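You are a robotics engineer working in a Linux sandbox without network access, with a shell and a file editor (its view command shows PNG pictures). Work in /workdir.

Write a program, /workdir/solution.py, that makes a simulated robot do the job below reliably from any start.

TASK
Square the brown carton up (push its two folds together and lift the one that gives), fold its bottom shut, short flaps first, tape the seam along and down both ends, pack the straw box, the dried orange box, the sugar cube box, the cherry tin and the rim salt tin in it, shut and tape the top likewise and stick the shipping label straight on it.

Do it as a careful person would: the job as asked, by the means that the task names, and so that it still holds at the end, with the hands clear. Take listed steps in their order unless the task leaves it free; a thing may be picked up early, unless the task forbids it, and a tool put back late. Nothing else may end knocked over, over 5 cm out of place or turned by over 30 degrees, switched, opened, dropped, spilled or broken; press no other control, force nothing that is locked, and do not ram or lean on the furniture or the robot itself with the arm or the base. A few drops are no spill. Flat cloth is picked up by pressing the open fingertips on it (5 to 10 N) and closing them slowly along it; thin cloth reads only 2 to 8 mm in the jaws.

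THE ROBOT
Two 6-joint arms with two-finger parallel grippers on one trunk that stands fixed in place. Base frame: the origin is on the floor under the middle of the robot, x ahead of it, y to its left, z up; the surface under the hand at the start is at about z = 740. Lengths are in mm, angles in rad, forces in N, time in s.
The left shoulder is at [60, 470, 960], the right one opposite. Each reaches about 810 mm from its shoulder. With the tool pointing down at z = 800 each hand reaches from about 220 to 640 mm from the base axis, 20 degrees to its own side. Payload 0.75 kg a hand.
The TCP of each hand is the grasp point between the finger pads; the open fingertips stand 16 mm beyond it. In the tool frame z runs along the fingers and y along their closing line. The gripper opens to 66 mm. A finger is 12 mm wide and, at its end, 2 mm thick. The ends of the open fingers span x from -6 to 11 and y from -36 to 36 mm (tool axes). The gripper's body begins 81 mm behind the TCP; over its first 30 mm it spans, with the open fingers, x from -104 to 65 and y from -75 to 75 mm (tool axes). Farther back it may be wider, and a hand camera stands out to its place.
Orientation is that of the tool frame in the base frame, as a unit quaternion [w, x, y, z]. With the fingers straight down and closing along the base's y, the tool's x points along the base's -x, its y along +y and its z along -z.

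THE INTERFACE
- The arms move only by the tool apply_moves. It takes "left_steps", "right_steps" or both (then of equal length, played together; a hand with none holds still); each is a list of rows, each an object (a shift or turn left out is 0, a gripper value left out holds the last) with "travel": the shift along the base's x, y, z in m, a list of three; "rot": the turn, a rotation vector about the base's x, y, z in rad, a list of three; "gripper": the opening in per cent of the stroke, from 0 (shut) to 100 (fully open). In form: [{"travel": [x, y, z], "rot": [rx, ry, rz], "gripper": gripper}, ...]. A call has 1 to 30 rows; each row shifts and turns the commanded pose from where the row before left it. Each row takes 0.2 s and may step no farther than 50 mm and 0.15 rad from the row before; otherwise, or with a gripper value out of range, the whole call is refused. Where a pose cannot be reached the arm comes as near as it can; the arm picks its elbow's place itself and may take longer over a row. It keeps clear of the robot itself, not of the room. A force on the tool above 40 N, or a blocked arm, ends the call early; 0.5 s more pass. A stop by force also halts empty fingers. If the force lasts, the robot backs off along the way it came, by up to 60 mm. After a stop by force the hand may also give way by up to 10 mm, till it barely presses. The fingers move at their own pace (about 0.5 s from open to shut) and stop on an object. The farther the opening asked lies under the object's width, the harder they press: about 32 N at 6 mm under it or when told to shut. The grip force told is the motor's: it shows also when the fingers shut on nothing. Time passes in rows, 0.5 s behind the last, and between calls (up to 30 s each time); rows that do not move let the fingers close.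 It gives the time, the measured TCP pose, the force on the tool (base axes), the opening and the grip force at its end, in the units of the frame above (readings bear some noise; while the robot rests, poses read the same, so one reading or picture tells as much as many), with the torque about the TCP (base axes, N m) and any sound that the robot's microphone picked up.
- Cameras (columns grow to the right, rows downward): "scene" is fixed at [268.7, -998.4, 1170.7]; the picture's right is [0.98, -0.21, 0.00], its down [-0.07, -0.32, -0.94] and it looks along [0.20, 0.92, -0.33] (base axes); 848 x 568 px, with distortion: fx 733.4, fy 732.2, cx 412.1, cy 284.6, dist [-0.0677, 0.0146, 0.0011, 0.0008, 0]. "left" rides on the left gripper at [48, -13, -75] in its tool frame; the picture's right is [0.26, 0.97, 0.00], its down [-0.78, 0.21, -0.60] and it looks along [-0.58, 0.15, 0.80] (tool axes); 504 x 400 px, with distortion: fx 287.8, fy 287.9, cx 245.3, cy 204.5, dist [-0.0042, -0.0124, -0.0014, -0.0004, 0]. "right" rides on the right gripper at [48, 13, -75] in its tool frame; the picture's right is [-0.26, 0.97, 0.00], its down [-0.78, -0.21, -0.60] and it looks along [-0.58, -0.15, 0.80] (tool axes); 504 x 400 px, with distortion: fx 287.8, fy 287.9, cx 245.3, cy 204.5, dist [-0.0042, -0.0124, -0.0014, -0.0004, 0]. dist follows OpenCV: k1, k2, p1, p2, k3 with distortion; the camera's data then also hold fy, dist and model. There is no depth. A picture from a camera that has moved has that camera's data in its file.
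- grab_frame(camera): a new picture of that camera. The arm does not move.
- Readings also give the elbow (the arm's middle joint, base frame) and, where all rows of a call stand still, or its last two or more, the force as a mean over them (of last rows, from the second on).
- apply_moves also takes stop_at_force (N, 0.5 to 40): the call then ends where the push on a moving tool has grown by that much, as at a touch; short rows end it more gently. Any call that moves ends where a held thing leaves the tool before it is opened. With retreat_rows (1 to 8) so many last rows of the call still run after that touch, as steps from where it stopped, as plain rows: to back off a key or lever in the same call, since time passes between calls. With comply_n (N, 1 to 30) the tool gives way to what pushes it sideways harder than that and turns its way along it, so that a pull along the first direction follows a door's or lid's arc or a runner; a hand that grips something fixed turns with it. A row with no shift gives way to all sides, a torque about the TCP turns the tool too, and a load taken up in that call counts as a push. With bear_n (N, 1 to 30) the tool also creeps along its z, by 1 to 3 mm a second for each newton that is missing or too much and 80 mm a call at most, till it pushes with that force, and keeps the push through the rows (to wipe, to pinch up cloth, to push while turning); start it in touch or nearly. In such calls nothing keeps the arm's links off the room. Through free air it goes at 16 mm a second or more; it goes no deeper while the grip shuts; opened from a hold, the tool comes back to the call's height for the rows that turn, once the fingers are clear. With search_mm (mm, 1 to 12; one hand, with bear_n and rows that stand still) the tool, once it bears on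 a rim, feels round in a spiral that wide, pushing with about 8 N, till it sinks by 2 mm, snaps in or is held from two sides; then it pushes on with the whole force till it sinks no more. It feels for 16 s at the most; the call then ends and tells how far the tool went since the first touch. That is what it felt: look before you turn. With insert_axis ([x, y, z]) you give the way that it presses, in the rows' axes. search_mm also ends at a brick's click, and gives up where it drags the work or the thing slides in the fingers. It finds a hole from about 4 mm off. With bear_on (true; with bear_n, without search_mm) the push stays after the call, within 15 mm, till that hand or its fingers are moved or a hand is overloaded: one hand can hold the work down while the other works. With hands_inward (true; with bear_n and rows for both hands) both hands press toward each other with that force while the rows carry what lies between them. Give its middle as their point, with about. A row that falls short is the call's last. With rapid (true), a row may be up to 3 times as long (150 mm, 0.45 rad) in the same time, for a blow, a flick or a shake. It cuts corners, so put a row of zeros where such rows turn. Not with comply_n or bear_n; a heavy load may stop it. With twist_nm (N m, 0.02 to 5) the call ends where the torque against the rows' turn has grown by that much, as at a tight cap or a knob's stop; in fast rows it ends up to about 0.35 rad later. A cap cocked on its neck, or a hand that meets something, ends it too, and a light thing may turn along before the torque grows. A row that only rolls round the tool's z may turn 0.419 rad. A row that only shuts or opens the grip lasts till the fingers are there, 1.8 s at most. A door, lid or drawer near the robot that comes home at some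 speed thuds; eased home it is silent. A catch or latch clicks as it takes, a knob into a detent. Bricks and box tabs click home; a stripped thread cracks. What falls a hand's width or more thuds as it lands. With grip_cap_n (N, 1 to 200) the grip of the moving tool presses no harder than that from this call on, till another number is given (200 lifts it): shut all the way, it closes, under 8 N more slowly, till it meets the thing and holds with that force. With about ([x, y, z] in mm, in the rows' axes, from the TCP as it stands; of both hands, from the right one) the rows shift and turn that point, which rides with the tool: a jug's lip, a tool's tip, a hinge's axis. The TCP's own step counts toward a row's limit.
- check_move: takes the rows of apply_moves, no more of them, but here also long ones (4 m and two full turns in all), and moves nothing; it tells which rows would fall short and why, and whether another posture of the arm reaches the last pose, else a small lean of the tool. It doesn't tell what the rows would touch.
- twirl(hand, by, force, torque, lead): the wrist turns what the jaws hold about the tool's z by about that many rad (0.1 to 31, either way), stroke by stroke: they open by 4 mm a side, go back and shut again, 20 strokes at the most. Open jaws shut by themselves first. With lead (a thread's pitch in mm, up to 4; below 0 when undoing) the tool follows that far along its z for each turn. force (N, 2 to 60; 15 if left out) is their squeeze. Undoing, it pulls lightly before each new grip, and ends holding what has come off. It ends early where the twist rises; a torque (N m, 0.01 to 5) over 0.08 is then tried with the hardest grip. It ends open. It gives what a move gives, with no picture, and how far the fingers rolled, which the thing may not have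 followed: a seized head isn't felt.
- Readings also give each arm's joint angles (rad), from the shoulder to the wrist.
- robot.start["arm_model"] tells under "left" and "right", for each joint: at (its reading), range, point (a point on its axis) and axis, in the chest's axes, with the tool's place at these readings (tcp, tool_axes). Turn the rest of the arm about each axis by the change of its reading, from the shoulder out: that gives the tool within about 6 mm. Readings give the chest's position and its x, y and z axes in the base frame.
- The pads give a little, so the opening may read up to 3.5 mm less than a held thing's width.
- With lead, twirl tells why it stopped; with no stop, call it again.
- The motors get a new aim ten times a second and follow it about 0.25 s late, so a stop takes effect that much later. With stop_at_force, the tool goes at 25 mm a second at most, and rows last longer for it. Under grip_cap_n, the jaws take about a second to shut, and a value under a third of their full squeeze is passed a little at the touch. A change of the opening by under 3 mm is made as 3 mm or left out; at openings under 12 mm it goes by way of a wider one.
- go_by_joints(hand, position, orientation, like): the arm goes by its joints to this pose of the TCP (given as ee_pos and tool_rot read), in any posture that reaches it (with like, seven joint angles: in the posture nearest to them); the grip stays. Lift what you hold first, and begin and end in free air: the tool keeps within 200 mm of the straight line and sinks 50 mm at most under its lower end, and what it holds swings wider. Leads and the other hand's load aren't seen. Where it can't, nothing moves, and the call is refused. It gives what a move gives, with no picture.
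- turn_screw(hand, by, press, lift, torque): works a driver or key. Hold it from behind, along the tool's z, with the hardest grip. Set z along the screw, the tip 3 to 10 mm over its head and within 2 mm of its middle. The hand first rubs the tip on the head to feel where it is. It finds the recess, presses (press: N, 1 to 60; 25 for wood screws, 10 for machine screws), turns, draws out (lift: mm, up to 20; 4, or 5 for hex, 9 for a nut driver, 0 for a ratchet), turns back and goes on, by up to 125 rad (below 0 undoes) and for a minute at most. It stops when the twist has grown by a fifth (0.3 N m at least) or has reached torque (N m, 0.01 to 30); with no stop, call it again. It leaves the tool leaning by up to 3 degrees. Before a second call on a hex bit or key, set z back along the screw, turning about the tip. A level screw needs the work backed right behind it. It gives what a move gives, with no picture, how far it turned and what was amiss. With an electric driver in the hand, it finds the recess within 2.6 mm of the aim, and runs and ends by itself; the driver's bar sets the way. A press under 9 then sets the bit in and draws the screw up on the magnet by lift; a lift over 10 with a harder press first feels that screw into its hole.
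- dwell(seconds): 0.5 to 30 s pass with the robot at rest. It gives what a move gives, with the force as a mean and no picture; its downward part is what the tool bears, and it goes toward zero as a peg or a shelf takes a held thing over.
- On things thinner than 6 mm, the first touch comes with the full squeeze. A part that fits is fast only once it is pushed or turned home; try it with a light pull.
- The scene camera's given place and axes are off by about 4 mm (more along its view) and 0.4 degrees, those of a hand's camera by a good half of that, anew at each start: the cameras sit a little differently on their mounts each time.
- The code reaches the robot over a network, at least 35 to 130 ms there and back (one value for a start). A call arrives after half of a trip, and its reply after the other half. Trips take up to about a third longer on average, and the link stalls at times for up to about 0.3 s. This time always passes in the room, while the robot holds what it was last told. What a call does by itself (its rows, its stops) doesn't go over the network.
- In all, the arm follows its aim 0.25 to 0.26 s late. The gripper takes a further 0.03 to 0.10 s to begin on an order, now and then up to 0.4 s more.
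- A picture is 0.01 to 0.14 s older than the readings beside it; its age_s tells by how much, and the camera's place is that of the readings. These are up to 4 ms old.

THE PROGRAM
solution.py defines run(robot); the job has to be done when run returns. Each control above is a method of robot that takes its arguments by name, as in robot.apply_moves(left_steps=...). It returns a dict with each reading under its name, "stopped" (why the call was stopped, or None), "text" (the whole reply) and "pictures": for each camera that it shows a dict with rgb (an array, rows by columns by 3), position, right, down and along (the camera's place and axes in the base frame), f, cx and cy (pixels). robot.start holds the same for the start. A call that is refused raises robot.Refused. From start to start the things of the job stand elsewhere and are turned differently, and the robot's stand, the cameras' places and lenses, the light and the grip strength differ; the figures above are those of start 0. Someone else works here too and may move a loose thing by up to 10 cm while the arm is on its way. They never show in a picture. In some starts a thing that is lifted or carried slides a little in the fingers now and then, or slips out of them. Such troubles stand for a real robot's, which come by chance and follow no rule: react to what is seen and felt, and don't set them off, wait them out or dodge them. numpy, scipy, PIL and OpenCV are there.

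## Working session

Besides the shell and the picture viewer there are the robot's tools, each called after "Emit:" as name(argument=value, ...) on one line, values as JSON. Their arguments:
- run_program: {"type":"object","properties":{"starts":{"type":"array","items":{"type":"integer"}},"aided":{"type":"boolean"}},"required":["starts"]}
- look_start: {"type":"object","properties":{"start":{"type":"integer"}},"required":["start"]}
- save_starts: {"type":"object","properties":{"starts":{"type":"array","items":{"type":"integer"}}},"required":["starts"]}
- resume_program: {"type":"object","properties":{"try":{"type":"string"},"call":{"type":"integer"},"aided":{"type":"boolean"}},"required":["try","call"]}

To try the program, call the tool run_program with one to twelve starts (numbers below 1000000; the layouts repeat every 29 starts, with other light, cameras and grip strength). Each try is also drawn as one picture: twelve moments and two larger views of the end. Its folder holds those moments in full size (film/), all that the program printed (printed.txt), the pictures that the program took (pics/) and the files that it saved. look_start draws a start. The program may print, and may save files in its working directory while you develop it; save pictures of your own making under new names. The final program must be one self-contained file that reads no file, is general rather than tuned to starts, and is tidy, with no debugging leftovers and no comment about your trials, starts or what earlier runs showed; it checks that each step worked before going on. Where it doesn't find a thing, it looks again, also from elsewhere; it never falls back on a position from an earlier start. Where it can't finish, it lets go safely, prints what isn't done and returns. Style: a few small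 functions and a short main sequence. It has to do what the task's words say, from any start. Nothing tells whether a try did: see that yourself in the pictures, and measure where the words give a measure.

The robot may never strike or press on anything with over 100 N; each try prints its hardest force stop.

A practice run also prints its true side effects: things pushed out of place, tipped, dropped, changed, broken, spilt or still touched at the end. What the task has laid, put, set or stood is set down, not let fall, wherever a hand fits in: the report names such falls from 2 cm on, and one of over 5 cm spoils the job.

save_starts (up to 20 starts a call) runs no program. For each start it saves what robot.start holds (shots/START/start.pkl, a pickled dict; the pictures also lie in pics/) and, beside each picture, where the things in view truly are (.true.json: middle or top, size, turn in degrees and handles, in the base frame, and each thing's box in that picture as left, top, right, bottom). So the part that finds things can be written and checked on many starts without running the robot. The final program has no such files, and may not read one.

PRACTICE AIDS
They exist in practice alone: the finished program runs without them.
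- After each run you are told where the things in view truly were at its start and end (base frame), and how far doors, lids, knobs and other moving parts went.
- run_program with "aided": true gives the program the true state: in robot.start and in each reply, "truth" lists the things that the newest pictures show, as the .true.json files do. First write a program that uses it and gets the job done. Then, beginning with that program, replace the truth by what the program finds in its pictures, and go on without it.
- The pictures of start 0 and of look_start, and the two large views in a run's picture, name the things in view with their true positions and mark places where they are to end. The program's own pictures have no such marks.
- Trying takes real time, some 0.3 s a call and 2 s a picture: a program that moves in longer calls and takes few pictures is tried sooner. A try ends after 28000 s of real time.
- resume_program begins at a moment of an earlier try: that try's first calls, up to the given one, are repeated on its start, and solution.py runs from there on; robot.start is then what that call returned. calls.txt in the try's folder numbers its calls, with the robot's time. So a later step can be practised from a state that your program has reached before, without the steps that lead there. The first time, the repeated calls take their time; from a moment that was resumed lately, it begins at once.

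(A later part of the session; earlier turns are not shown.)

Emit:
run_program(starts=[106,110,122,128], aided=true)

```text
start 106: the program ran to its end; ended at 203 s after 116 calls; force stops 0; side effects: none; picture: runs/110_start106/film.png
truly, at the start (base frame, mm): brown carton middle [375.0, -15.0, 742.0], turned -90.0 degrees; straw box middle [330.0, 192.0, 753.0], turned -117.0 degrees; brown carton inside top [330.0, -15.0, 828.0], turned -90.0 degrees; dried orange box middle [557.0, 307.0, 757.0], turned -117.0 degrees; sugar cube box middle [553.0, -103.0, 755.0], turned -68.0 degrees; cherry tin middle [418.0, 332.0, 760.0], turned 9.0 degrees; rim salt tin middle [458.0, 171.0, 754.0], turned -150.0 degrees; shipping label middle [465.0, -555.0, 815.0], turned -90.0 degrees; brown carton back bottom flap middle [281.0, -185.0, 752.0], turned to 0.0 degrees (shut 90.0, open 0.0); brown carton back wall middle [375.0, -185.0, 752.0], turned to 178.0 degrees (shut 90.0, open 0.0); brown carton left wall middle [375.0, 20.0, 749.0], turned to 2.0 degrees (shut 90.0, open 0.0); brown carton back top flap middle [469.0, -185.0, 752.0], turned to 0.0 degrees (shut 90.0, open 0.0); brown carton front bottom flap middle [281.0, -15.0, 742.0], turned to 0.0 degrees (shut 90.0, open 0.0); brown carton left bottom flap middle [285.0, 20.0, 749.0], turned to 0.0 degrees (shut 90.0, open 0.0); brown carton left top flap middle [465.0, 20.0, 749.0], turned to 0.0 degrees (shut 90.0, open 0.0); brown carton front top flap middle [469.0, -15.0, 742.0], turned to 0.0 degrees (shut 90.0, open 0.0)
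truly, at the end (base frame, mm): brown carton middle [375.0, -15.0, 742.0], turned -90.0 degrees; straw box middle [330.0, 192.0, 753.0], turned -117.0 degrees; brown carton inside top [330.0, -15.0, 828.0], turned -90.0 degrees; dried orange box middle [557.0, 307.0, 757.0], turned -117.0 degrees; sugar cube box middle [553.0, -103.0, 755.0], turned -68.0 degrees; cherry tin middle [467.0, 264.0, 760.0], turned 10.0 degrees; rim salt tin middle [458.0, 171.0, 754.0], turned -150.0 degrees; shipping label middle [465.0, -555.0, 815.0], turned -90.0 degrees; label feeder middle [491.0, -555.0, 777.0], turned -90.0 degrees; brown carton left top flap middle [465.0, 20.0, 749.0], turned to 0.0 degrees (shut 90.0, open 0.0); brown carton left wall middle [375.0, 20.0, 749.0], turned to 2.0 degrees (shut 90.0, open 0.0); red tape gun middle [414.0, -413.0, 769.0], turned 5.0 degrees; brown carton front top flap middle [469.0, -15.0, 742.0], turned to 0.0 degrees (shut 90.0, open 0.0); brown carton left bottom flap middle [285.0, 20.0, 749.0], turned to 0.0 degrees (shut 90.0, open 0.0); brown carton front bottom flap middle [281.0, -15.0, 742.0], turned to 0.0 degrees (shut 90.0, open 0.0); blue star pane middle [420.0, -860.0, 799.0], turned -90.0 degrees
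truly, parts that move: brown carton back bottom flap turns from 90 (shut) to 0 (open) degrees: 0 at the start, 0 to 0 on the way, 0 at the end; brown carton back wall turns from 90 (shut) to 0 (open) degrees: 178 at the start, 178 to 178 on the way, 178 at the end; brown carton left wall turns from 90 (shut) to 0 (open) degrees: 2 at the start, 2 to 2 on the way, 2 at the end; brown carton back top flap turns from 90 (shut) to 0 (open) degrees: 0 at the start, 0 to 0 on the way, 0 at the end; brown carton front bottom flap turns from 90 (shut) to 0 (open) degrees: 0 at the start, 0 to 0 on the way, 0 at the end; brown carton left bottom flap turns from 90 (shut) to 0 (open) degrees: 0 at the start, 0 to 0 on the way, 0 at the end; brown carton left top flap turns from 90 (shut) to 0 (open) degrees: 0 at the start, 0 to 0 on the way, 0 at the end; brown carton front top flap turns from 90 (shut) to 0 (open) degrees: 0 at the start, 0 to 0 on the way, 0 at the end
 []

start 110: the program ran to its end; ended at 176 s after 108 calls; force stops 0; side effects: none; picture: runs/110_start110/film.png
truly, at the start (base frame, mm): brown carton middle [419.0, 48.0, 742.0], turned -80.0 degrees; straw box middle [474.0, 445.0, 753.0], turned -177.0 degrees; brown carton inside top [375.0, 40.0, 828.0], turned -80.0 degrees; dried orange box middle [308.0, 374.0, 757.0], turned -112.0 degrees; sugar cube box middle [508.0, 307.0, 755.0], turned -135.0 degrees; cherry tin middle [602.0, 395.0, 760.0], turned 83.0 degrees; rim salt tin middle [401.0, 307.0, 754.0], turned 169.0 degrees; shipping label middle [407.0, -463.0, 815.0], turned -108.0 degrees; brown carton back bottom flap middle [355.0, -135.0, 752.0], turned to 0.0 degrees (shut 90.0, open 0.0); brown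 carton back wall middle [448.0, -120.0, 752.0], turned to 178.0 degrees (shut 90.0, open 0.0); brown carton front bottom flap middle [327.0, 32.0, 742.0], turned to 0.0 degrees (shut 90.0, open 0.0); brown carton right bottom flap middle [365.0, -169.0, 745.0], turned to -0.0 degrees (shut 90.0, open 0.0); brown carton left bottom flap middle [325.0, 67.0, 749.0], turned to 0.0 degrees (shut 90.0, open 0.0); brown carton right wall middle [454.0, -154.0, 745.0], turned to 2.0 degrees (shut 90.0, open 0.0); brown carton left wall middle [413.0, 83.0, 749.0], turned to 2.0 degrees (shut 90.0, open 0.0); brown carton back top flap middle [540.0, -104.0, 752.0], turned to 0.0 degrees (shut 90.0, open 0.0)
truly, at the end (base frame, mm): brown carton middle [419.0, 48.0, 742.0], turned -80.0 degrees; straw box middle [474.0, 445.0, 753.0], turned -177.0 degrees; brown carton inside top [375.0, 40.0, 828.0], turned -80.0 degrees; dried orange box middle [308.0, 374.0, 757.0], turned -112.0 degrees; sugar cube box middle [508.0, 307.0, 755.0], turned -135.0 degrees; cherry tin middle [602.0, 395.0, 760.0], turned 83.0 degrees; rim salt tin middle [401.0, 307.0, 754.0], turned 169.0 degrees; shipping label middle [407.0, -463.0, 815.0], turned -108.0 degrees; label feeder middle [431.0, -471.0, 777.0], turned -108.0 degrees; brown carton left wall middle [413.0, 83.0, 749.0], turned to 2.0 degrees (shut 90.0, open 0.0); brown carton left top flap middle [502.0, 98.0, 749.0], turned to 0.0 degrees (shut 90.0, open 0.0); red tape gun middle [506.0, -306.0, 769.0], turned -7.0 degrees; brown carton left bottom flap middle [325.0, 67.0, 749.0], turned to 0.0 degrees (shut 90.0, open 0.0); grooved post middle [293.0, -715.0, 797.0], turned 0.0 degrees; brown carton front bottom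 flap middle [327.0, 32.0, 742.0], turned to 0.0 degrees (shut 90.0, open 0.0); pink star pane middle [380.0, -760.0, 799.0], turned -90.0 degrees
truly, parts that move: brown carton back bottom flap turns from 90 (shut) to 0 (open) degrees: 0 at the start, 0 to 0 on the way, 0 at the end; brown carton back wall turns from 90 (shut) to 0 (open) degrees: 178 at the start, 178 to 178 on the way, 178 at the end; brown carton front bottom flap turns from 90 (shut) to 0 (open) degrees: 0 at the start, 0 to 0 on the way, 0 at the end; brown carton right bottom flap turns from 90 (shut) to 0 (open) degrees: -0 at the start, -0 to -0 on the way, -0 at the end; brown carton left bottom flap turns from 90 (shut) to 0 (open) degrees: 0 at the start, 0 to 0 on the way, 0 at the end; brown carton right wall turns from 90 (shut) to 0 (open) degrees: 2 at the start, 2 to 2 on the way, 2 at the end; brown carton left wall turns from 90 (shut) to 0 (open) degrees: 2 at the start, 2 to 2 on the way, 2 at the end; brown carton back top flap turns from 90 (shut) to 0 (open) degrees: 0 at the start, 0 to 0 on the way, 0 at the end
 []

start 122: the program ran to its end; ended at 206 s after 133 calls; force stops 0; side effects: none; picture: runs/110_start122/film.png
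truly, at the start (base frame, mm): brown carton middle [402.0, -54.0, 742.0], turned -77.0 degrees; straw box middle [377.0, 319.0, 753.0], turned -81.0 degrees; brown carton inside top [359.0, -65.0, 828.0], turned -77.0 degrees; dried orange box middle [309.0, 134.0, 757.0], turned -173.0 degrees; sugar cube box middle [448.0, 216.0, 755.0], turned 85.0 degrees; cherry tin middle [577.0, 90.0, 760.0], turned -151.0 degrees; rim salt tin middle [546.0, 237.0, 754.0], turned 73.0 degrees; shipping label middle [442.0, -594.0, 815.0], turned -56.0 degrees; brown carton front bottom flap middle [311.0, -76.0, 742.0], turned to 0.0 degrees (shut 90.0, open 0.0); brown carton left bottom flap middle [306.0, -41.0, 749.0], turned to 0.0 degrees (shut 90.0, open 0.0); brown carton back bottom flap middle [350.0, -241.0, 752.0], turned to 0.0 degrees (shut 90.0, open 0.0); brown carton left wall middle [394.0, -20.0, 749.0], turned to 2.0 degrees (shut 90.0, open 0.0); brown carton back wall middle [441.0, -220.0, 752.0], turned to 178.0 degrees (shut 90.0, open 0.0); brown carton left top flap middle [481.0, 0.0, 749.0], turned to 0.0 degrees (shut 90.0, open 0.0); brown carton front top flap middle [493.0, -33.0, 742.0], turned to 0.0 degrees (shut 90.0, open 0.0); brown carton back top flap middle [532.0, -198.0, 752.0], turned to 0.0 degrees (shut 90.0, open 0.0)
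truly, at the end (base frame, mm): brown carton middle [402.0, -54.0, 742.0], turned -77.0 degrees; straw box middle [377.0, 319.0, 753.0], turned -81.0 degrees; brown carton inside top [359.0, -65.0, 828.0], turned -77.0 degrees; dried orange box middle [309.0, 134.0, 757.0], turned -173.0 degrees; sugar cube box middle [448.0, 216.0, 755.0], turned 85.0 degrees; cherry tin middle [577.0, 90.0, 760.0], turned -151.0 degrees; rim salt tin middle [546.0, 237.0, 754.0], turned 73.0 degrees; shipping label middle [442.0, -594.0, 815.0], turned -56.0 degrees; label feeder middle [464.0, -580.0, 777.0], turned -56.0 degrees; brown carton left top flap middle [481.0, 0.0, 749.0], turned to 0.0 degrees (shut 90.0, open 0.0); red tape gun middle [538.0, -410.0, 769.0], turned -3.0 degrees; grooved post middle [293.0, -815.0, 797.0], turned 0.0 degrees; mirror pane middle [425.0, -860.0, 799.0], turned -90.0 degrees; blue star pane middle [470.0, -860.0, 799.0], turned -90.0 degrees; pink star pane middle [380.0, -860.0, 799.0], turned -90.0 degrees; brown carton front top flap middle [493.0, -33.0, 742.0], turned to 0.0 degrees (shut 90.0, open 0.0)
truly, parts that move: brown carton front bottom flap turns from 90 (shut) to 0 (open) degrees: 0 at the start, 0 to 0 on the way, 0 at the end; brown carton left bottom flap turns from 90 (shut) to 0 (open) degrees: 0 at the start, 0 to 0 on the way, 0 at the end; brown carton back bottom flap turns from 90 (shut) to 0 (open) degrees: 0 at the start, 0 to 0 on the way, 0 at the end; brown carton left wall turns from 90 (shut) to 0 (open) degrees: 2 at the start, 2 to 2 on the way, 2 at the end; brown carton back wall turns from 90 (shut) to 0 (open) degrees: 178 at the start, 178 to 178 on the way, 178 at the end; brown carton left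 top flap turns from 90 (shut) to 0 (open) degrees: 0 at the start, 0 to 0 on the way, 0 at the end; brown carton front top flap turns from 90 (shut) to 0 (open) degrees: 0 at the start, 0 to 0 on the way, 0 at the end; brown carton back top flap turns from 90 (shut) to 0 (open) degrees: 0 at the start, 0 to 0 on the way, 0 at the end
 []

start 128: the program ran to its end; ended at 210 s after 136 calls; force stops 0; side effects: none; picture: runs/110_start128/film.png
truly, at the start (base frame, mm): brown carton middle [483.0, -50.0, 742.0], turned -105.0 degrees; straw box middle [305.0, 193.0, 753.0], turned -84.0 degrees; brown carton inside top [440.0, -39.0, 828.0], turned -105.0 degrees; dried orange box middle [647.0, 265.0, 757.0], turned 161.0 degrees; sugar cube box middle [479.0, 191.0, 755.0], turned 87.0 degrees; cherry tin middle [422.0, 322.0, 760.0], turned 55.0 degrees; rim salt tin middle [537.0, 365.0, 754.0], turned -148.0 degrees; shipping label middle [386.0, -570.0, 815.0], turned -115.0 degrees; brown carton back bottom flap middle [349.0, -190.0, 752.0], turned to 0.0 degrees (shut 90.0, open 0.0); brown carton front bottom flap middle [392.0, -26.0, 742.0], turned to 0.0 degrees (shut 90.0, open 0.0); brown carton left bottom flap middle [405.0, 7.0, 749.0], turned to 0.0 degrees (shut 90.0, open 0.0); brown carton right bottom flap middle [344.0, -225.0, 745.0], turned to -0.0 degrees (shut 90.0, open 0.0); brown carton back wall middle [440.0, -214.0, 752.0], turned to 178.0 degrees (shut 90.0, open 0.0); brown carton left wall middle [492.0, -16.0, 749.0], turned to 2.0 degrees (shut 90.0, open 0.0); brown carton back top flap middle [531.0, -238.0, 752.0], turned to 0.0 degrees (shut 90.0, open 0.0); brown carton left top flap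 middle [579.0, -39.0, 749.0], turned to 0.0 degrees (shut 90.0, open 0.0)
truly, at the end (base frame, mm): brown carton middle [483.0, -50.0, 742.0], turned -105.0 degrees; straw box middle [305.0, 193.0, 753.0], turned -84.0 degrees; brown carton inside top [440.0, -39.0, 828.0], turned -105.0 degrees; dried orange box middle [647.0, 265.0, 757.0], turned 161.0 degrees; sugar cube box middle [479.0, 191.0, 755.0], turned 87.0 degrees; cherry tin middle [422.0, 322.0, 760.0], turned 55.0 degrees; rim salt tin middle [537.0, 365.0, 754.0], turned -148.0 degrees; shipping label middle [386.0, -570.0, 815.0], turned -115.0 degrees; label feeder middle [409.0, -581.0, 777.0], turned -115.0 degrees; grooved post middle [293.0, -815.0, 797.0], turned 0.0 degrees; red tape gun middle [542.0, -404.0, 769.0], turned -7.0 degrees; pink star pane middle [380.0, -860.0, 799.0], turned -90.0 degrees; mirror pane middle [425.0, -860.0, 799.0], turned -90.0 degrees; blue star pane middle [470.0, -860.0, 799.0], turned -90.0 degrees; pane holder middle [425.0, -860.0, 756.0], turned -90.0 degrees; grooved post middle [295.0, -903.0, 797.0], turned -90.0 degrees
truly, parts that move: brown carton back bottom flap turns from 90 (shut) to 0 (open) degrees: 0 at the start, 0 to 0 on the way, 0 at the end; brown carton front bottom flap turns from 90 (shut) to 0 (open) degrees: 0 at the start, 0 to 0 on the way, 0 at the end; brown carton left bottom flap turns from 90 (shut) to 0 (open) degrees: 0 at the start, 0 to 0 on the way, 0 at the end; brown carton right bottom flap turns from 90 (shut) to 0 (open) degrees: -0 at the start, -0 to -0 on the way, -0 at the end; brown carton back wall turns from 90 (shut) to 0 (open) degrees: 178 at the start, 178 to 178 on the way, 178 at the end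; brown carton left wall turns from 90 (shut) to 0 (open) degrees: 2 at the start, 2 to 2 on the way, 2 at the end; brown carton back top flap turns from 90 (shut) to 0 (open) degrees: 0 at the start, 0 to 0 on the way, 0 at the end; brown carton left top flap turns from 90 (shut) to 0 (open) degrees: 0 at the start, 0 to 0 on the way, 0 at the end
 []
```

```bash
cd /workdir && ls -la *.py | head -80 && wc -l core.py see.py steps.py job.py && cat merge.py && cat head.txt
```

```text
-rw-r--r-- 1 agent agent  1661 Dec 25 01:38 cal1.py
-rw-r--r-- 1 agent agent  1899 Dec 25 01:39 cal2.py
-rw-r--r-- 1 agent agent  1012 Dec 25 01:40 cal3.py
-rw-r--r-- 1 agent agent  1334 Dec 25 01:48 cal4.py
-rw-r--r-- 1 agent agent  1199 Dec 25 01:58 cal5.py
-rw-r--r-- 1 agent agent   843 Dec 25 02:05 cal6.py
-rw-r--r-- 1 agent agent  1796 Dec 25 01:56 cols.py
-rw-r--r-- 1 agent agent   743 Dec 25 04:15 comp.py
-rw-r--r-- 1 agent agent 32832 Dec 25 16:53 core.py
-rw-r--r-- 1 agent agent 30454 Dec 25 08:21 core_085.py
-rw-r--r-- 1 agent agent 31388 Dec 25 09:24 core_090.py
-rw-r--r-- 1 agent agent 31665 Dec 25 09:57 core_091.py
-rw-r--r-- 1 agent agent 31665 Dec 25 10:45 core_093.py
-rw-r--r-- 1 agent agent 31953 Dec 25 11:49 core_094.py
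-rw-r--r-- 1 agent agent 32236 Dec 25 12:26 core_097.py
-rw-r--r-- 1 agent agent 32305 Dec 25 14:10 core_104.py
-rw-r--r-- 1 agent agent 32422 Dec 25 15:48 core_108.py
-rw-r--r-- 1 agent agent 30201 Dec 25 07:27 core_old.py
-rw-r--r-- 1 agent agent   803 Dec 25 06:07 crop.py
-rw-r--r-- 1 agent agent  7038 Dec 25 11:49 dev.py
-rw-r--r-- 1 agent agent  1860 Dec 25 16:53 e1.py
-rw-r--r-- 1 agent agent   228 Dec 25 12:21 ed.py
-rw-r--r-- 1 agent agent  1831 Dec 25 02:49 ex.py
-rw-r--r-- 1 agent agent  5033 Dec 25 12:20 fake.py
-rw-r--r-- 1 agent agent   925 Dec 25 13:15 fe.py
-rw-r--r-- 1 agent agent  1416 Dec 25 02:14 ff.py
-rw-r--r-- 1 agent agent 88424 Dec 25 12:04 final.py
-rw-r--r-- 1 agent agent  1841 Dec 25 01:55 fing.py
-rw-r--r-- 1 agent agent   718 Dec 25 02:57 g1.py
-rw-r--r-- 1 agent agent   956 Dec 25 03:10 g2.py
-rw-r--r-- 1 agent agent  3327 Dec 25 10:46 gun.py
-rw-r--r-- 1 agent agent 20870 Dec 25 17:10 job.py
-rw-r--r-- 1 agent agent 10667 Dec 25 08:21 job_085.py
-rw-r--r-- 1 agent agent 11829 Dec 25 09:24 job_090.py
-rw-r--r-- 1 agent agent 16000 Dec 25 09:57 job_091.py
-rw-r--r-- 1 agent agent 16174 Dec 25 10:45 job_093.py
-rw-r--r-- 1 agent agent 17484 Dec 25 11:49 job_094.py
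-rw-r--r-- 1 agent agent 19197 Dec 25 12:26 job_097.py
-rw-r--r-- 1 agent agent 20392 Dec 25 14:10 job_104.py
-rw-r--r-- 1 agent agent 20870 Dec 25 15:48 job_108.py
-rw-r--r-- 1 agent agent   272 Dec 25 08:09 l1.py
-rw-r--r-- 1 agent agent  1220 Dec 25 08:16 l2.py
-rw-r--r-- 1 agent agent   727 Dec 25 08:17 l3.py
-rw-r--r-- 1 agent agent   646 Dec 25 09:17 l4.py
-rw-r--r-- 1 agent agent   707 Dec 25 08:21 l5.py
-rw-r--r-- 1 agent agent  1346 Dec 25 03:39 lay.py
-rw-r--r-- 1 agent agent  1320 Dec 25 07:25 lay2.py
-rw-r--r-- 1 agent agent   829 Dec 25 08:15 ld.py
-rw-r--r-- 1 agent agent  1196 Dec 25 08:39 ld2.py
-rw-r--r-- 1 agent agent  6958 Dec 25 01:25 lib.py
-rw-r--r-- 1 agent agent  1895 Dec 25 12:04 merge.py
-rw-r--r-- 1 agent agent   900 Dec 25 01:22 mont.py
-rw-r--r-- 1 agent agent   606 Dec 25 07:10 o1.py
-rw-r--r-- 1 agent agent  1441 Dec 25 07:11 p1.py
-rw-r--r-- 1 agent agent   450 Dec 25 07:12 p2.py
-rw-r--r-- 1 agent agent   913 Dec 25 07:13 p3.py
-rw-r--r-- 1 agent agent   663 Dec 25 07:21 p4.py
-rw-r--r-- 1 agent agent  1524 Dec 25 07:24 p5.py
-rw-r--r-- 1 agent agent   154 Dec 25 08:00 p6.py
-rw-r--r-- 1 agent agent   778 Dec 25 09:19 s1.py
-rw-r--r-- 1 agent agent   699 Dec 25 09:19 s2.py
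-rw-r--r-- 1 agent agent 15701 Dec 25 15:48 see.py
-rw-r--r-- 1 agent agent  9801 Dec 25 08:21 see_085.py
-rw-r--r-- 1 agent agent 11109 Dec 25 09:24 see_090.py
-rw-r--r-- 1 agent agent 13392 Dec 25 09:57 see_091.py
-rw-r--r-- 1 agent agent 13571 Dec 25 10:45 see_093.py
-rw-r--r-- 1 agent agent 13603 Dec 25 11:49 see_094.py
-rw-r--r-- 1 agent agent 13905 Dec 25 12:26 see_097.py
-rw-r--r-- 1 agent agent 14158 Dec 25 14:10 see_104.py
-rw-r--r-- 1 agent agent 15701 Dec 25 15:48 see_108.py
-rw-r--r-- 1 agent agent  7100 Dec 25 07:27 see_old.py
-rw-r--r-- 1 agent agent   395 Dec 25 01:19 sheet.py
-rw-r--r-- 1 agent agent  1423 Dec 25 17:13 solution.py
-rw-r--r-- 1 agent agent  1061 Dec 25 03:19 sq2.py
-rw-r--r-- 1 agent agent 29115 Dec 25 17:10 steps.py
-rw-r--r-- 1 agent agent 20973 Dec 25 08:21 steps_085.py
-rw-r--r-- 1 agent agent 22146 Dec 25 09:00 steps_088.py
-rw-r--r-- 1 agent agent 23783 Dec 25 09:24 steps_090.py
-rw-r--r-- 1 agent agent 27796 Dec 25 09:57 steps_091.py
-rw-r--r-- 1 agent agent 27290 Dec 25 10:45 steps_093.py
  704 core.py
  322 see.py
  614 steps.py
  465 job.py
 2105 total
"""core + see + steps + job -> final.py, without the development hooks"""
import ast,re,sys
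HOOKS={'angles','show','snap','gun','tp','item','where','mark','lab'}
def debug(node):
    if isinstance(node,ast.Assign):
        t=ast.unparse(node.targets[0]); return t.endswith('.dbg') or t.startswith('rig.mem')
    if isinstance(node,ast.Expr) and isinstance(node.value,ast.Call):
        f=node.value.func
        if isinstance(f,ast.Attribute) and ast.unparse(f.value)=='rig' and f.attr in HOOKS: return True
        if isinstance(f,ast.Name) and f.id=='print': return not ast.unparse(node.value.args[0]).lstrip('f').startswith(("'Trying","\"Trying","'The carton","\"Stopped","'Stopped"))
    return False
def strip(src):
    lines=src.split('\n')
    for n in sorted((n for n in ast.walk(ast.parse(src)) if debug(n)),key=lambda n:(-n.lineno,-n.col_offset)):
        assert n.lineno==n.end_lineno; l=lines[n.lineno-1]; a,b=l[:n.col_offset],l[n.end_col_offset:]
        lines[n.lineno-1]=(a.rstrip().rstrip(';')+b if a.strip() else a+b.lstrip('; ') if b.strip() else None)
    return '\n'.join(l for l in lines if l is not None)
imports,body=set(),[]
for f in 'core see steps job'.split():
    out=[]
    for l in strip(open(f+'.py').read()).split('\n'):
        if re.match(r'(import|from) ',l):
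            if '*' not in l: imports.add(l)
        else: out.append(l)
    body.append('\n'.join(out).strip('\n'))
std=sorted(l for l in imports if not re.search('cv2|numpy|scipy',l)); ext=sorted((l for l in imports if l not in std),key=lambda l:(l[0]=='f',l))
open('final.py','w').write(open('head.txt').read()+'\n'.join(std)+'\n\n'+'\n'.join(ext)+'\n\n'+'\n\n\n'.join(body)+'\n')
src=open('final.py').read(); compile(src,'final.py','exec')
print(len(src.split('\n')),'lines; longest',max(map(len,src.split('\n'))),'; semicolons:',[l.strip()[:60] for l in src.split('\n') if re.search(r'\); ',l)])
"""Erect a flat carton, tape its bottom, pack five things in it, tape its top and stick a label on it.

The arms are soft and their readings are off, so they are first calibrated on pictures of the flat carton, and every
move is aimed beyond its goal by what sag, friction and load will take. Lengths are in mm, forces in N, and angles in
degrees unless they are the joints'.
"""
```

```bash
cd /workdir && cat job.py
```

```text
from steps import *


# ---------------------------------------------------------------- sharing out the table

class Bench:
    """The things on the table, and the places where the carton has its short flaps folded, is taped and is packed."""

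    def __init__(self, rig):
        self.flat, views = persist(3, lambda attempt: survey(rig), lambda: park(rig, *rig.arms))
        self.items, self.gun, self.label = all_items(), tape_gun(), shipping_label(self.flat)
        views += [look_at(rig, arm, *at) for arm, at in ((rig.left, (450, 380)), (rig.right, (500, -430)))]
        for thing in (*self.items, self.gun, self.label):
            if not thing.find(views[-2:]):
                thing.find(views)
            seek(rig, thing); rig.item(thing, 'seen')
        self.gun_home = self.gun.pose
        self.plan(rig)

    def plan(self, rig):
        corners = [apply(self.flat, block(0 * Z, (274, 410, 0)))] + [apply(item.pose, item.parts[0]) for item in self.items]
        self.sure = cv2.convexHull(np.vstack(corners)[:, :2].astype(np.float32))
        self.packed, self.carton = [], None
        x = np.clip(410, self.flat[0, 3] - 60, self.flat[0, 3] + 40)
        self.short = max(((x, y, 3) for y in (-30, -10, 10)), key=lambda place: min(
            20, self.off_gun(place), self.hand_room(at_ends, stood(standing(*place, ON_FLAPS)))))
        self.plan_taping(rig.right)

        def bother(place):
            landing = end_over_end(standing(*self.taping, ON_FLAPS), standing(*place, ON_BOTTOM))[-1]
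            return (-min(15, self.hand_room(at_sides, landing), 100 * ease(rig.right, [at_sides(landing)[1]])),
                    sum(self.hinders(rig.left, item, item.pose, place) for item in self.items))

        self.packing = min(((x + more, 470 - np.sqrt(reach ** 2 - (x + more - 60) ** 2), heading)
                            for reach in (565, 540) for more in (0, -20, 20, 40) for heading in (85, 75, 100)), key=bother)

    def off_gun(self, place):
        return clearance(apply(standing(*place, 30), lattice((-124, -89, 0), (124, 89, 0), 15)), self.gun.solids())

    def hand_room(self, hands, carton):
        """How far the right hand stays from the gun while it takes hold of the carton or lets it go."""
        return clearance(np.vstack([hand_at(hands(carton, gap)[1], STROKE) for gap in (0, 25)]), self.gun.solids())

    def plan_taping(self, arm):
        """The hand has to get to the gun beside the carton, with it to both ends of the seam, and then to the empty carton."""
        hand = np.vstack([hand_at(tool, 46) for tool in tipping(arm, self.gun.pose)])

        def merit(place):
            carton = standing(*place, ON_FLAPS)
            strokes = [[taping(carton, gun_grip(pitch), *stage) for stage in ((-END, 9, 15), (0, -12, 32), (END + 12, -12, 55))]
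                       for pitch in (41, 51)]
            return min(0.25, self.off_gun(place) / 80, clearance(hand, [upright_solid(carton)]) / 150,
                       *(ease(arm, stroke) for stroke in strokes),
                       1 if self.packed else self.hand_room(at_sides, end_over_end(carton, carton)[0]) / 120)

        self.taping = max(product(self.short[0] - vec(0, 20, 35), range(-70, 21, 10), (60, 63, 66, 69)), key=merit); print('taping', self.taping, merit(self.taping))

    def solids(self, item, carton, gone=()):
        """The table, and all else that a hand has to keep clear of while it takes this item."""
        others = [thing for thing in (*self.items, self.gun) if thing not in (item, *gone, *self.packed)]
        return [(pose((500, 0, TABLE - 56)), (900, 2000, 100)), PLATFORM, carton,
                *(solid for thing in others for solid in thing.solids())]

    def passage(self, packing):
        """The room that the carton takes on its way."""
        stops = [standing(*place, 0) for place in (self.short, self.taping, packing, self.short)]
        passage = [upright_solid(between(a, b, t)) for a, b in zip(stops, stops[1:]) for t in (0, 0.33, 0.67)]
        return passage + [(self.flat @ pose(Y * 230), (50, 50, 100))] * (self.carton is None)

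    def hinders(self, arm, item, at, packing):
        """True if an item there is in the carton's way, or cannot be packed from there."""
        solids = self.solids(item, upright_solid(standing(*packing, 0)), self.items[:self.items.index(item)])
        return clearance(item.rim(at), self.passage(packing)) < 8 or best_grip(arm, item, at, packing_grips(item), solids)[0] < 0.08


def packing_grips(item):
    return [pose(axes=turn(Z, yaw)) @ item_grip(item, item.slot[2]) for yaw in yaws(item)]


def any_grips(item):
    """Grips from the plainest to the farthest reaching: askew or tilted, as far as the open fingers still clear the item."""
    def breadth(askew, tilt):
        return item.size[1] + 0.45 * abs(askew) + 0.5 * abs(tilt)

    end = item.size[0] / 2 - 18
    places = [(0, 0)] + [(along, askew) for askew in (0, 14, -14, 28, -28) for along in (end, -end) if not item.round]
    kinds = sorted(((*place, tilt) for place in places for tilt in (0, 18, -18)), key=lambda kind: breadth(*kind[1:]))
    return [pose(X * along, turn(Z, yaw + askew)) @ item_grip(item, pitch, tilt)
            for along, askew, tilt in kinds if breadth(askew, tilt) < STROKE + 2
            for pitch in (0, 20, -20, 35, -35, 50, -50) for yaw in yaws(item)]


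def best_grip(arm, item, at, grips, solids, ample=0.18):
    """The first grip that leaves ample room, or else the roomiest, and that room: below 0 there is none."""
    best = -2, None
    for grip in grips:
        way = lifting(arm, at @ grip)
        room = ease(arm, way)
        if room > best[0]:
            best = max(best, (min(room, clearance(swept(arm, item, way), solids) / 40), grip), key=lambda option: option[0])
        if best[0] > ample:
            break
    return best


def free_spot(arm, bench, item, grip, obstacle):
    """Where the table is sure to be, the item is no longer in the way, and the hand can set it down."""
    solids = bench.solids(item, (obstacle[0], np.add(obstacle[1], (20, 20, 0))))
    spots = sorted(((x, y) for x in range(240, 660, 20) for y in range(100, 600, 20)
                    if cv2.pointPolygonTest(bench.sure, (x, y), True) > item.size[1] / 4),
                   key=lambda spot: np.hypot(spot[0] - bench.flat[0, 3], spot[1] - 300))
    for margin in (25, 12):
        for at in (on_table(*spot, heading) for spot in spots for heading in range(0, 360, 30)):
            if (clearance(item.rim(at), solids[1:]) > margin and best_grip(arm, item, at, [grip], solids)[0] > 0.1
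                    and not bench.hinders(arm, item, at, bench.packing)):
                return at
    raise Failed(f"there is no room for the {item.name}")


# ---------------------------------------------------------------- moving the items

def withdraw(rig, *arms):
    """Let go, lift the hands straight off and park them."""
    for arm in arms:
        rig.resync(arm)
        with suppress(Failed):
            rig.grip(arm, min(STROKE, rig.width(arm) + 14), grip_cap_n=200)
            rig.go(arm, *(higher(arm, arm.goal, max(0, 1010 - arm.goal[2, 3]) * share) for share in (0.3, 1)))
    park(rig, *arms)


def pick_up(rig, arm, item, choose):
    """Take the item with the grip that choose() finds for the place where it lies. Returns that grip."""
    for _ in range(4):
        grip, expected = choose(), item.pose
        way = lifting(arm, item.pose @ grip)
        above(rig, {arm: way[-1]}, 0, {arm: STROKE})
        rig.go(arm, easiest(arm, [[way[0] @ pose(X * by)] for by in (30, 15, 0)], 0.05)[0], speed=180)
        found = item.find([rig.look(arm)], item.tumbled); rig.item(item, 'seen')
        if found and np.all(np.less(gap(expected, item.pose), (12, 0.2))):
            item.pose = pose(item.pose[:3, 3], expected[:3, :3])      # the heading shows better from above
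            break
        rig.go(arm, way[-1], speed=180)
        seek(rig, item, not found)
        if np.all(np.less(gap(expected, item.pose), (6, 0.1))):
            above(rig, {arm: way[-1]}, 0, {arm: STROKE})
            break
    else:
        raise Failed(f"the {item.name} is not seen clearly")
    way = lifting(arm, item.pose @ grip)
    rig.go(arm, way[0], way[1], grip=STROKE if grip[1, 1] ** 2 < 0.95 and not item.round else opening(item))
    rig.settle(arm)
    rig.go(arm, way[2], speed=60)
    rig.settle(arm, within=2.5)
    rig.grip(arm, 0, grip_cap_n=12); rig.item(item, 'gripped', arm, grip)
    if not holds(rig, arm, item):
        raise Failed(f"the fingers missed the {item.name}")
    rig.go(arm, shifted(way[2], Z * 10), speed=50)
    rig.go(arm, *way[3:], grip_cap_n=200); rig.item(item, 'lifted', arm, grip)
    if not holds(rig, arm, item):
        raise Failed(f"the {item.name} slipped from the fingers")
    return grip


def holds(rig, arm, item):
    return abs(rig.width(arm) - item.size[1] - 2) < 9


def set_down(rig, arm, item, way):
    """Follow the way to its end, or till the item meets the ground a little sooner, let go there and come back."""
    above(rig, {arm: way[0]}, 0)
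    rig.go(arm, way[1])
    rig.settle(arm, within=2)
    rig.go(arm, *way[2:-1], speed=90)
    rig.settle(arm); rig.item(item, 'over', arm)
    with suppress(Failed):
        rig.go(arm, way[-1], speed=50); rig.item(item, 'down', arm)
    rig.grip(arm, rig.width(arm) + 14)
    rig.go(arm, *way[-2::-1]); rig.item(item, 'left', arm)


def carry(rig, arm, item, choose, way_for):
    """Pick the item up and set it down by the way that suits its grip. If that fails, it goes back where it was."""
    grip = pick_up(rig, arm, item, choose)
    try:
        set_down(rig, arm, item, way_for(grip))
    except Failed:
        if holds(rig, arm, item):
            rig.go(arm, higher(arm, arm.goal, max(0, 990 - arm.goal[2, 3])))
            set_down(rig, arm, item, lowering(arm, item.pose @ grip))
        raise


def lowering(arm, tool):
    way = lifting(arm, shifted(tool, Z))
    return [way[-1], *way[:3]]


def move_item(rig, bench, arm, item, obstacle, spot):
    def choose():
        room, grip = best_grip(arm, item, item.pose, any_grips(item), bench.solids(item, obstacle))
        if room < 0.02:
            raise Failed(f"the {item.name} is out of reach")
        return grip

    def way_for(grip):
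        targets.append(spot(grip))
        return lowering(arm, targets[0] @ grip)

    targets = []
    carry(rig, arm, item, choose, way_for)
    item.pose, item.floor = targets[0], targets[0][2, 3] - TABLE
    seek(rig, item)


def recover_item(rig, item):
    withdraw(rig, *rig.arms)
    seek(rig, item, True); rig.item(item, 'seen'); print(item.size)


def clear_away(rig, bench, item, obstacle):
    """Move an item that hinders. What the left hand cannot reach, the right one passes it by way of the flat carton."""
    left, right = rig.arms

    def on_carton(grip):
        return max((on_table(bench.flat[0, 3], 0, heading, 11) for heading in range(0, 360, 30)), key=lambda at: min(
            ease(right, lifting(right, at @ grip)), best_grip(left, item, at, any_grips(item), [])[0]))

    if bench.carton is None and item.pose[1, 3] < 60:
        if best_grip(left, item, item.pose, any_grips(item), bench.solids(item, obstacle))[0] < 0.08:
            move_item(rig, bench, right, item, obstacle, on_carton)
            park(rig, right)
    move_item(rig, bench, left, item, obstacle, lambda grip: free_spot(left, bench, item, grip, obstacle))


def pack(rig, bench, item):
    arm, walls = rig.left, upright_solid(bench.carton)

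    def choose():
        for _ in range(3):
            room, grip = best_grip(arm, item, item.pose, packing_grips(item), bench.solids(item, walls), 0.4)
            if room > 0.03:
                return grip
            clear_away(rig, bench, item, walls)
        raise Failed(f"the {item.name} cannot be taken from where it lies")

    carry(rig, arm, item, choose, lambda grip: stowing(arm, bench.carton, item))


# ---------------------------------------------------------------- the job

def retry(rig, step, tries=3):
    return persist(tries, step, lambda: withdraw(rig, *rig.arms))


def make_room(rig, bench):
    def clear(item):
        if bench.hinders(rig.left, item, item.pose, bench.packing):
            clear_away(rig, bench, item, (bench.flat, (274, 410, 20)))
            if clearance(item.rim(item.pose), bench.passage(bench.packing)) < 0:
                raise Failed(f"the {item.name} is still in the way")

    for item in bench.items:
        persist(5, lambda attempt: clear(item), lambda: recover_item(rig, item))
    park(rig, *rig.arms); rig.mark('cleared')


def erect(rig, bench):
    def find(*squares):
        bench.carton, square, _ = locate(rig, bench.carton, squares=squares); rig.where(bench.carton, square)
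        return square

    def square(attempt):
        angle = find(2, 40, 65, 92)
        for _ in range(3):
            if angle < 80:
                bench.carton = open_further(rig, bench.carton, angle if angle > 12 else 2, attempt, bench.gun)
                angle = find(42, 65, 2) if angle < 20 else find(92, 65, 40)
        if angle < 80:
            raise Failed("the carton did not stay square")

    def stand(attempt):
        if attempt:
            square(attempt)
        if clearance(hand_at(at_ends(bench.carton, 22)[1], STROKE), bench.label.solids()) < 25:
            nudge(rig, bench.carton, 70)
            bench.carton = bench.carton @ pose(X * 70)
            find(92)
        goal = standing(*bench.short, ON_FLAPS)
        stand_up(rig, bench.carton, goal)
        bench.carton = locate(rig, goal)[0]; rig.where(bench.carton)

    bench.carton = bench.flat @ pose(Y * (LENGTH + WIDTH) / 2) @ lying(2)
    retry(rig, square, 8); rig.mark('square')
    retry(rig, stand); rig.mark('stood')


def bring(rig, bench, place, upper):
    """Find the standing carton and slide it to this place. Returns the state of its upper flaps."""
    goal = standing(*place, bench.carton[2, 3] - TABLE)
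    for _ in range(4):
        bench.carton, square, upper = locate(rig, bench.carton, upper); rig.where(bench.carton, square, upper)
        if np.all(np.less(gap(bench.carton, goal), (15, 0.1))) or any(upper[::2]):
            return upper
        swivel(rig, bench.carton, goal)
        bench.carton = goal
    raise Failed("the carton could not be slid into place")


def return_gun(rig, gun, home):
    """Lay the gun down at its home. If it has slipped from the hand elsewhere, take it up again for that."""
    def astray():
        seek(rig, gun); rig.item(gun, 'seen')
        return np.any(np.greater(gap(gun.pose, home), (28, 0.42)))

    if not has_gun(rig):
        withdraw(rig, rig.right)
        if not astray():
            return
        take_gun(rig, gun)
    put_gun_back(rig, home)
    gun.pose = home
    if astray():
        raise Failed("the tape gun is not back in its place")


def tape(rig, bench, bare):
    """Tape the seam that the left hand holds shut. The gun goes back to its place whatever comes of it."""
    def fetch(attempt):
        take_gun(rig, bench.gun)
        grip = gun_in_hand(rig); print('in hand', rig.dbg); rig.mem['grip'] = grip; rig.mark('gun')
        return grip

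    def put_back():
        persist(6, lambda attempt: return_gun(rig, bench.gun, bench.gun_home), lambda: rig.resync(rig.right))

    seek(rig, bench.gun); rig.item(bench.gun, 'seen')
    distance, angle = gap(bench.gun.pose, bench.gun_home)
    bench.gun_home = between(bench.gun.pose, bench.gun_home, 1 / max(1, distance / 25, angle / 0.3))
    try:
        tape_seam(rig, bench.carton, persist(3, fetch, put_back), bare)
    finally:
        put_back()


def close_end(rig, bench):
    def short_flaps(attempt):
        bring(rig, bench, bench.short, OPEN)
        fold_short_flaps(rig, bench.carton); rig.mark('short')
        if not all(bring(rig, bench, bench.taping, SHORT_SHUT)[1::2]):
            raise Failed("a short flap did not stay folded")

    def seam(attempt):
        flaps = bring(rig, bench, bench.taping, FLAP_STATES[-2]) if attempt else SHORT_SHUT
        bare = bare_stretches(rig, bench.carton) if flaps == SHUT else (True, True, True)
        if not any(bare):
            return
        if flaps == SHUT:
            above(rig, {rig.left: holding_seam(bench.carton, 50)}, 100, {rig.left: 0})
            hold_down(rig, holding_seam(bench.carton, 50), 12)
        else:
            fold_long_flaps(rig, bench.carton, flaps); rig.mark('long')
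        check_shut([rig.right])
        tape(rig, bench, bare)
        lift(rig, rig.left, 100)
        check_shut(rig.arms)
        if any(bare_stretches(rig, bench.carton)):
            raise Failed("the tape does not cover the seam and both ends")

    def check_shut(arms):
        bench.carton, square, flaps = locate(rig, bench.carton, SHUT, arms); rig.where(bench.carton, square, flaps)
        if flaps != SHUT:
            raise Failed("a long flap did not stay shut")

    bench.plan_taping(rig.right)
    retry(rig, short_flaps); rig.mark('swivelled')
    retry(rig, seam, 4); rig.mark('taped')


def turn_upright(rig, bench):
    def turn_over(attempt):
        if attempt:
            bench.carton = locate(rig, bench.carton, SHUT)[0]
        goal = standing(*bench.packing, ON_BOTTOM)
        roll_over(rig, at_sides, end_over_end(bench.carton, goal), Y); rig.mark('flipped')
        bench.carton = locate(rig, goal)[0]

    retry(rig, turn_over)
    retry(rig, lambda attempt: bring(rig, bench, bench.packing, OPEN))
    park(rig, rig.right); rig.mark('upright')


def fill(rig, bench):
    def stow(item, attempt):
        if attempt:
            bring(rig, bench, bench.packing, OPEN)
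            park(rig, rig.right)
            if shows_inside(rig, bench.carton, item):
                return
            seek(rig, item, True); rig.item(item, 'seen'); print(item.size)
        pack(rig, bench, item)
        if not shows_inside(rig, bench.carton, item):
            raise Failed(f"the {item.name} is not in the carton")

    for item in bench.items:
        retry(rig, lambda attempt: stow(item, attempt), 5)
        bench.packed.append(item)
    rig.mark('filled')


def stick_label(rig, bench):
    left, right = rig.arms
    closed = bench.carton, (LENGTH + 2 * BOARD, WIDTH + 2 * BOARD, 2 * ON_BOTTOM)

    def merit(askew, pitch, along):
        spot = label_spot(bench.carton, along)
        taking, leaving = peeling(right, bench.label.pose, askew, pitch), laying(right, spot, label_grip(askew, STEEP))
        hand = np.vstack([hand_at(tool, 28) for tool in taking])
        return min(0.22, ease(right, taking), ease(right, leaving), ease(left, [dabbing(spot, -44)]),
                   clearance(apply(leaving[-4], HAND_BODY), [closed]) / 50,
                   clearance(hand, bench.gun.solids()) / 90, (clearance(hand, [PLATFORM]) + 6) / 50)

    def take(attempt):
        seek(rig, bench.label); rig.item(bench.label, 'seen')
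        choices = product((-15, -30, -8, -22, 0, -45), (20, 30), (25, 10, 45))
        askew, pitch, along = max((choice for choice in choices if choice[:2] not in tried), key=lambda choice: merit(*choice)); print('askew', askew, pitch, along, merit(askew, pitch, along))
        tried.append((askew, pitch))
        peel_label(rig, peeling(right, bench.label.pose, askew, pitch))
        grip = label_grip(askew, STEEP)
        hover = laying(right, label_spot(bench.carton, along), grip)[0]
        above(rig, {right: hover}, 100)
        rig.go(right, hover); rig.lab('hover')
        return along, inverse(label_at(rig, right.tool @ inverse(grip), PINCH, DROOP)) @ right.tool

    tried = []
    park(rig, left)
    along, grip = retry(rig, take)
    lay_label(rig, label_spot(bench.carton, along), grip)
    spot = label_spot(locate(rig, bench.carton, SHUT)[0], along)
    shift, askew = gap(label_at(rig, spot, 0 * Z, 0), spot); print('label off by', shift, np.degrees(askew)); rig.lab('end'); rig.angles()
    if askew > 0.14:
        raise Failed("the shipping label lies askew")


JOB = [("clearing the carton's way", make_room),
       ("squaring the carton up", erect),
       ("shutting and taping the bottom", close_end),
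       ("turning the carton upright", turn_upright),
       ("packing the five things", fill),
       ("shutting and taping the top", close_end),
       ("sticking the label on", stick_label)]


def run(robot):
    rig, to_do = Rig(robot), list(JOB)
    try:
        bench = Bench(rig); rig.mem['bench'] = bench; rig.mark('bench')
        while to_do:
            to_do[0][1](rig, bench)
            to_do.pop(0)
        print("The carton is packed, taped and labelled.")
    except Failed as trouble:
        print(f"Stopped, as {trouble}. Not done: {'; '.join(name for name, _ in to_do)}."); rig.snap()
    with suppress(Failed):
        withdraw(rig, *rig.arms)
```

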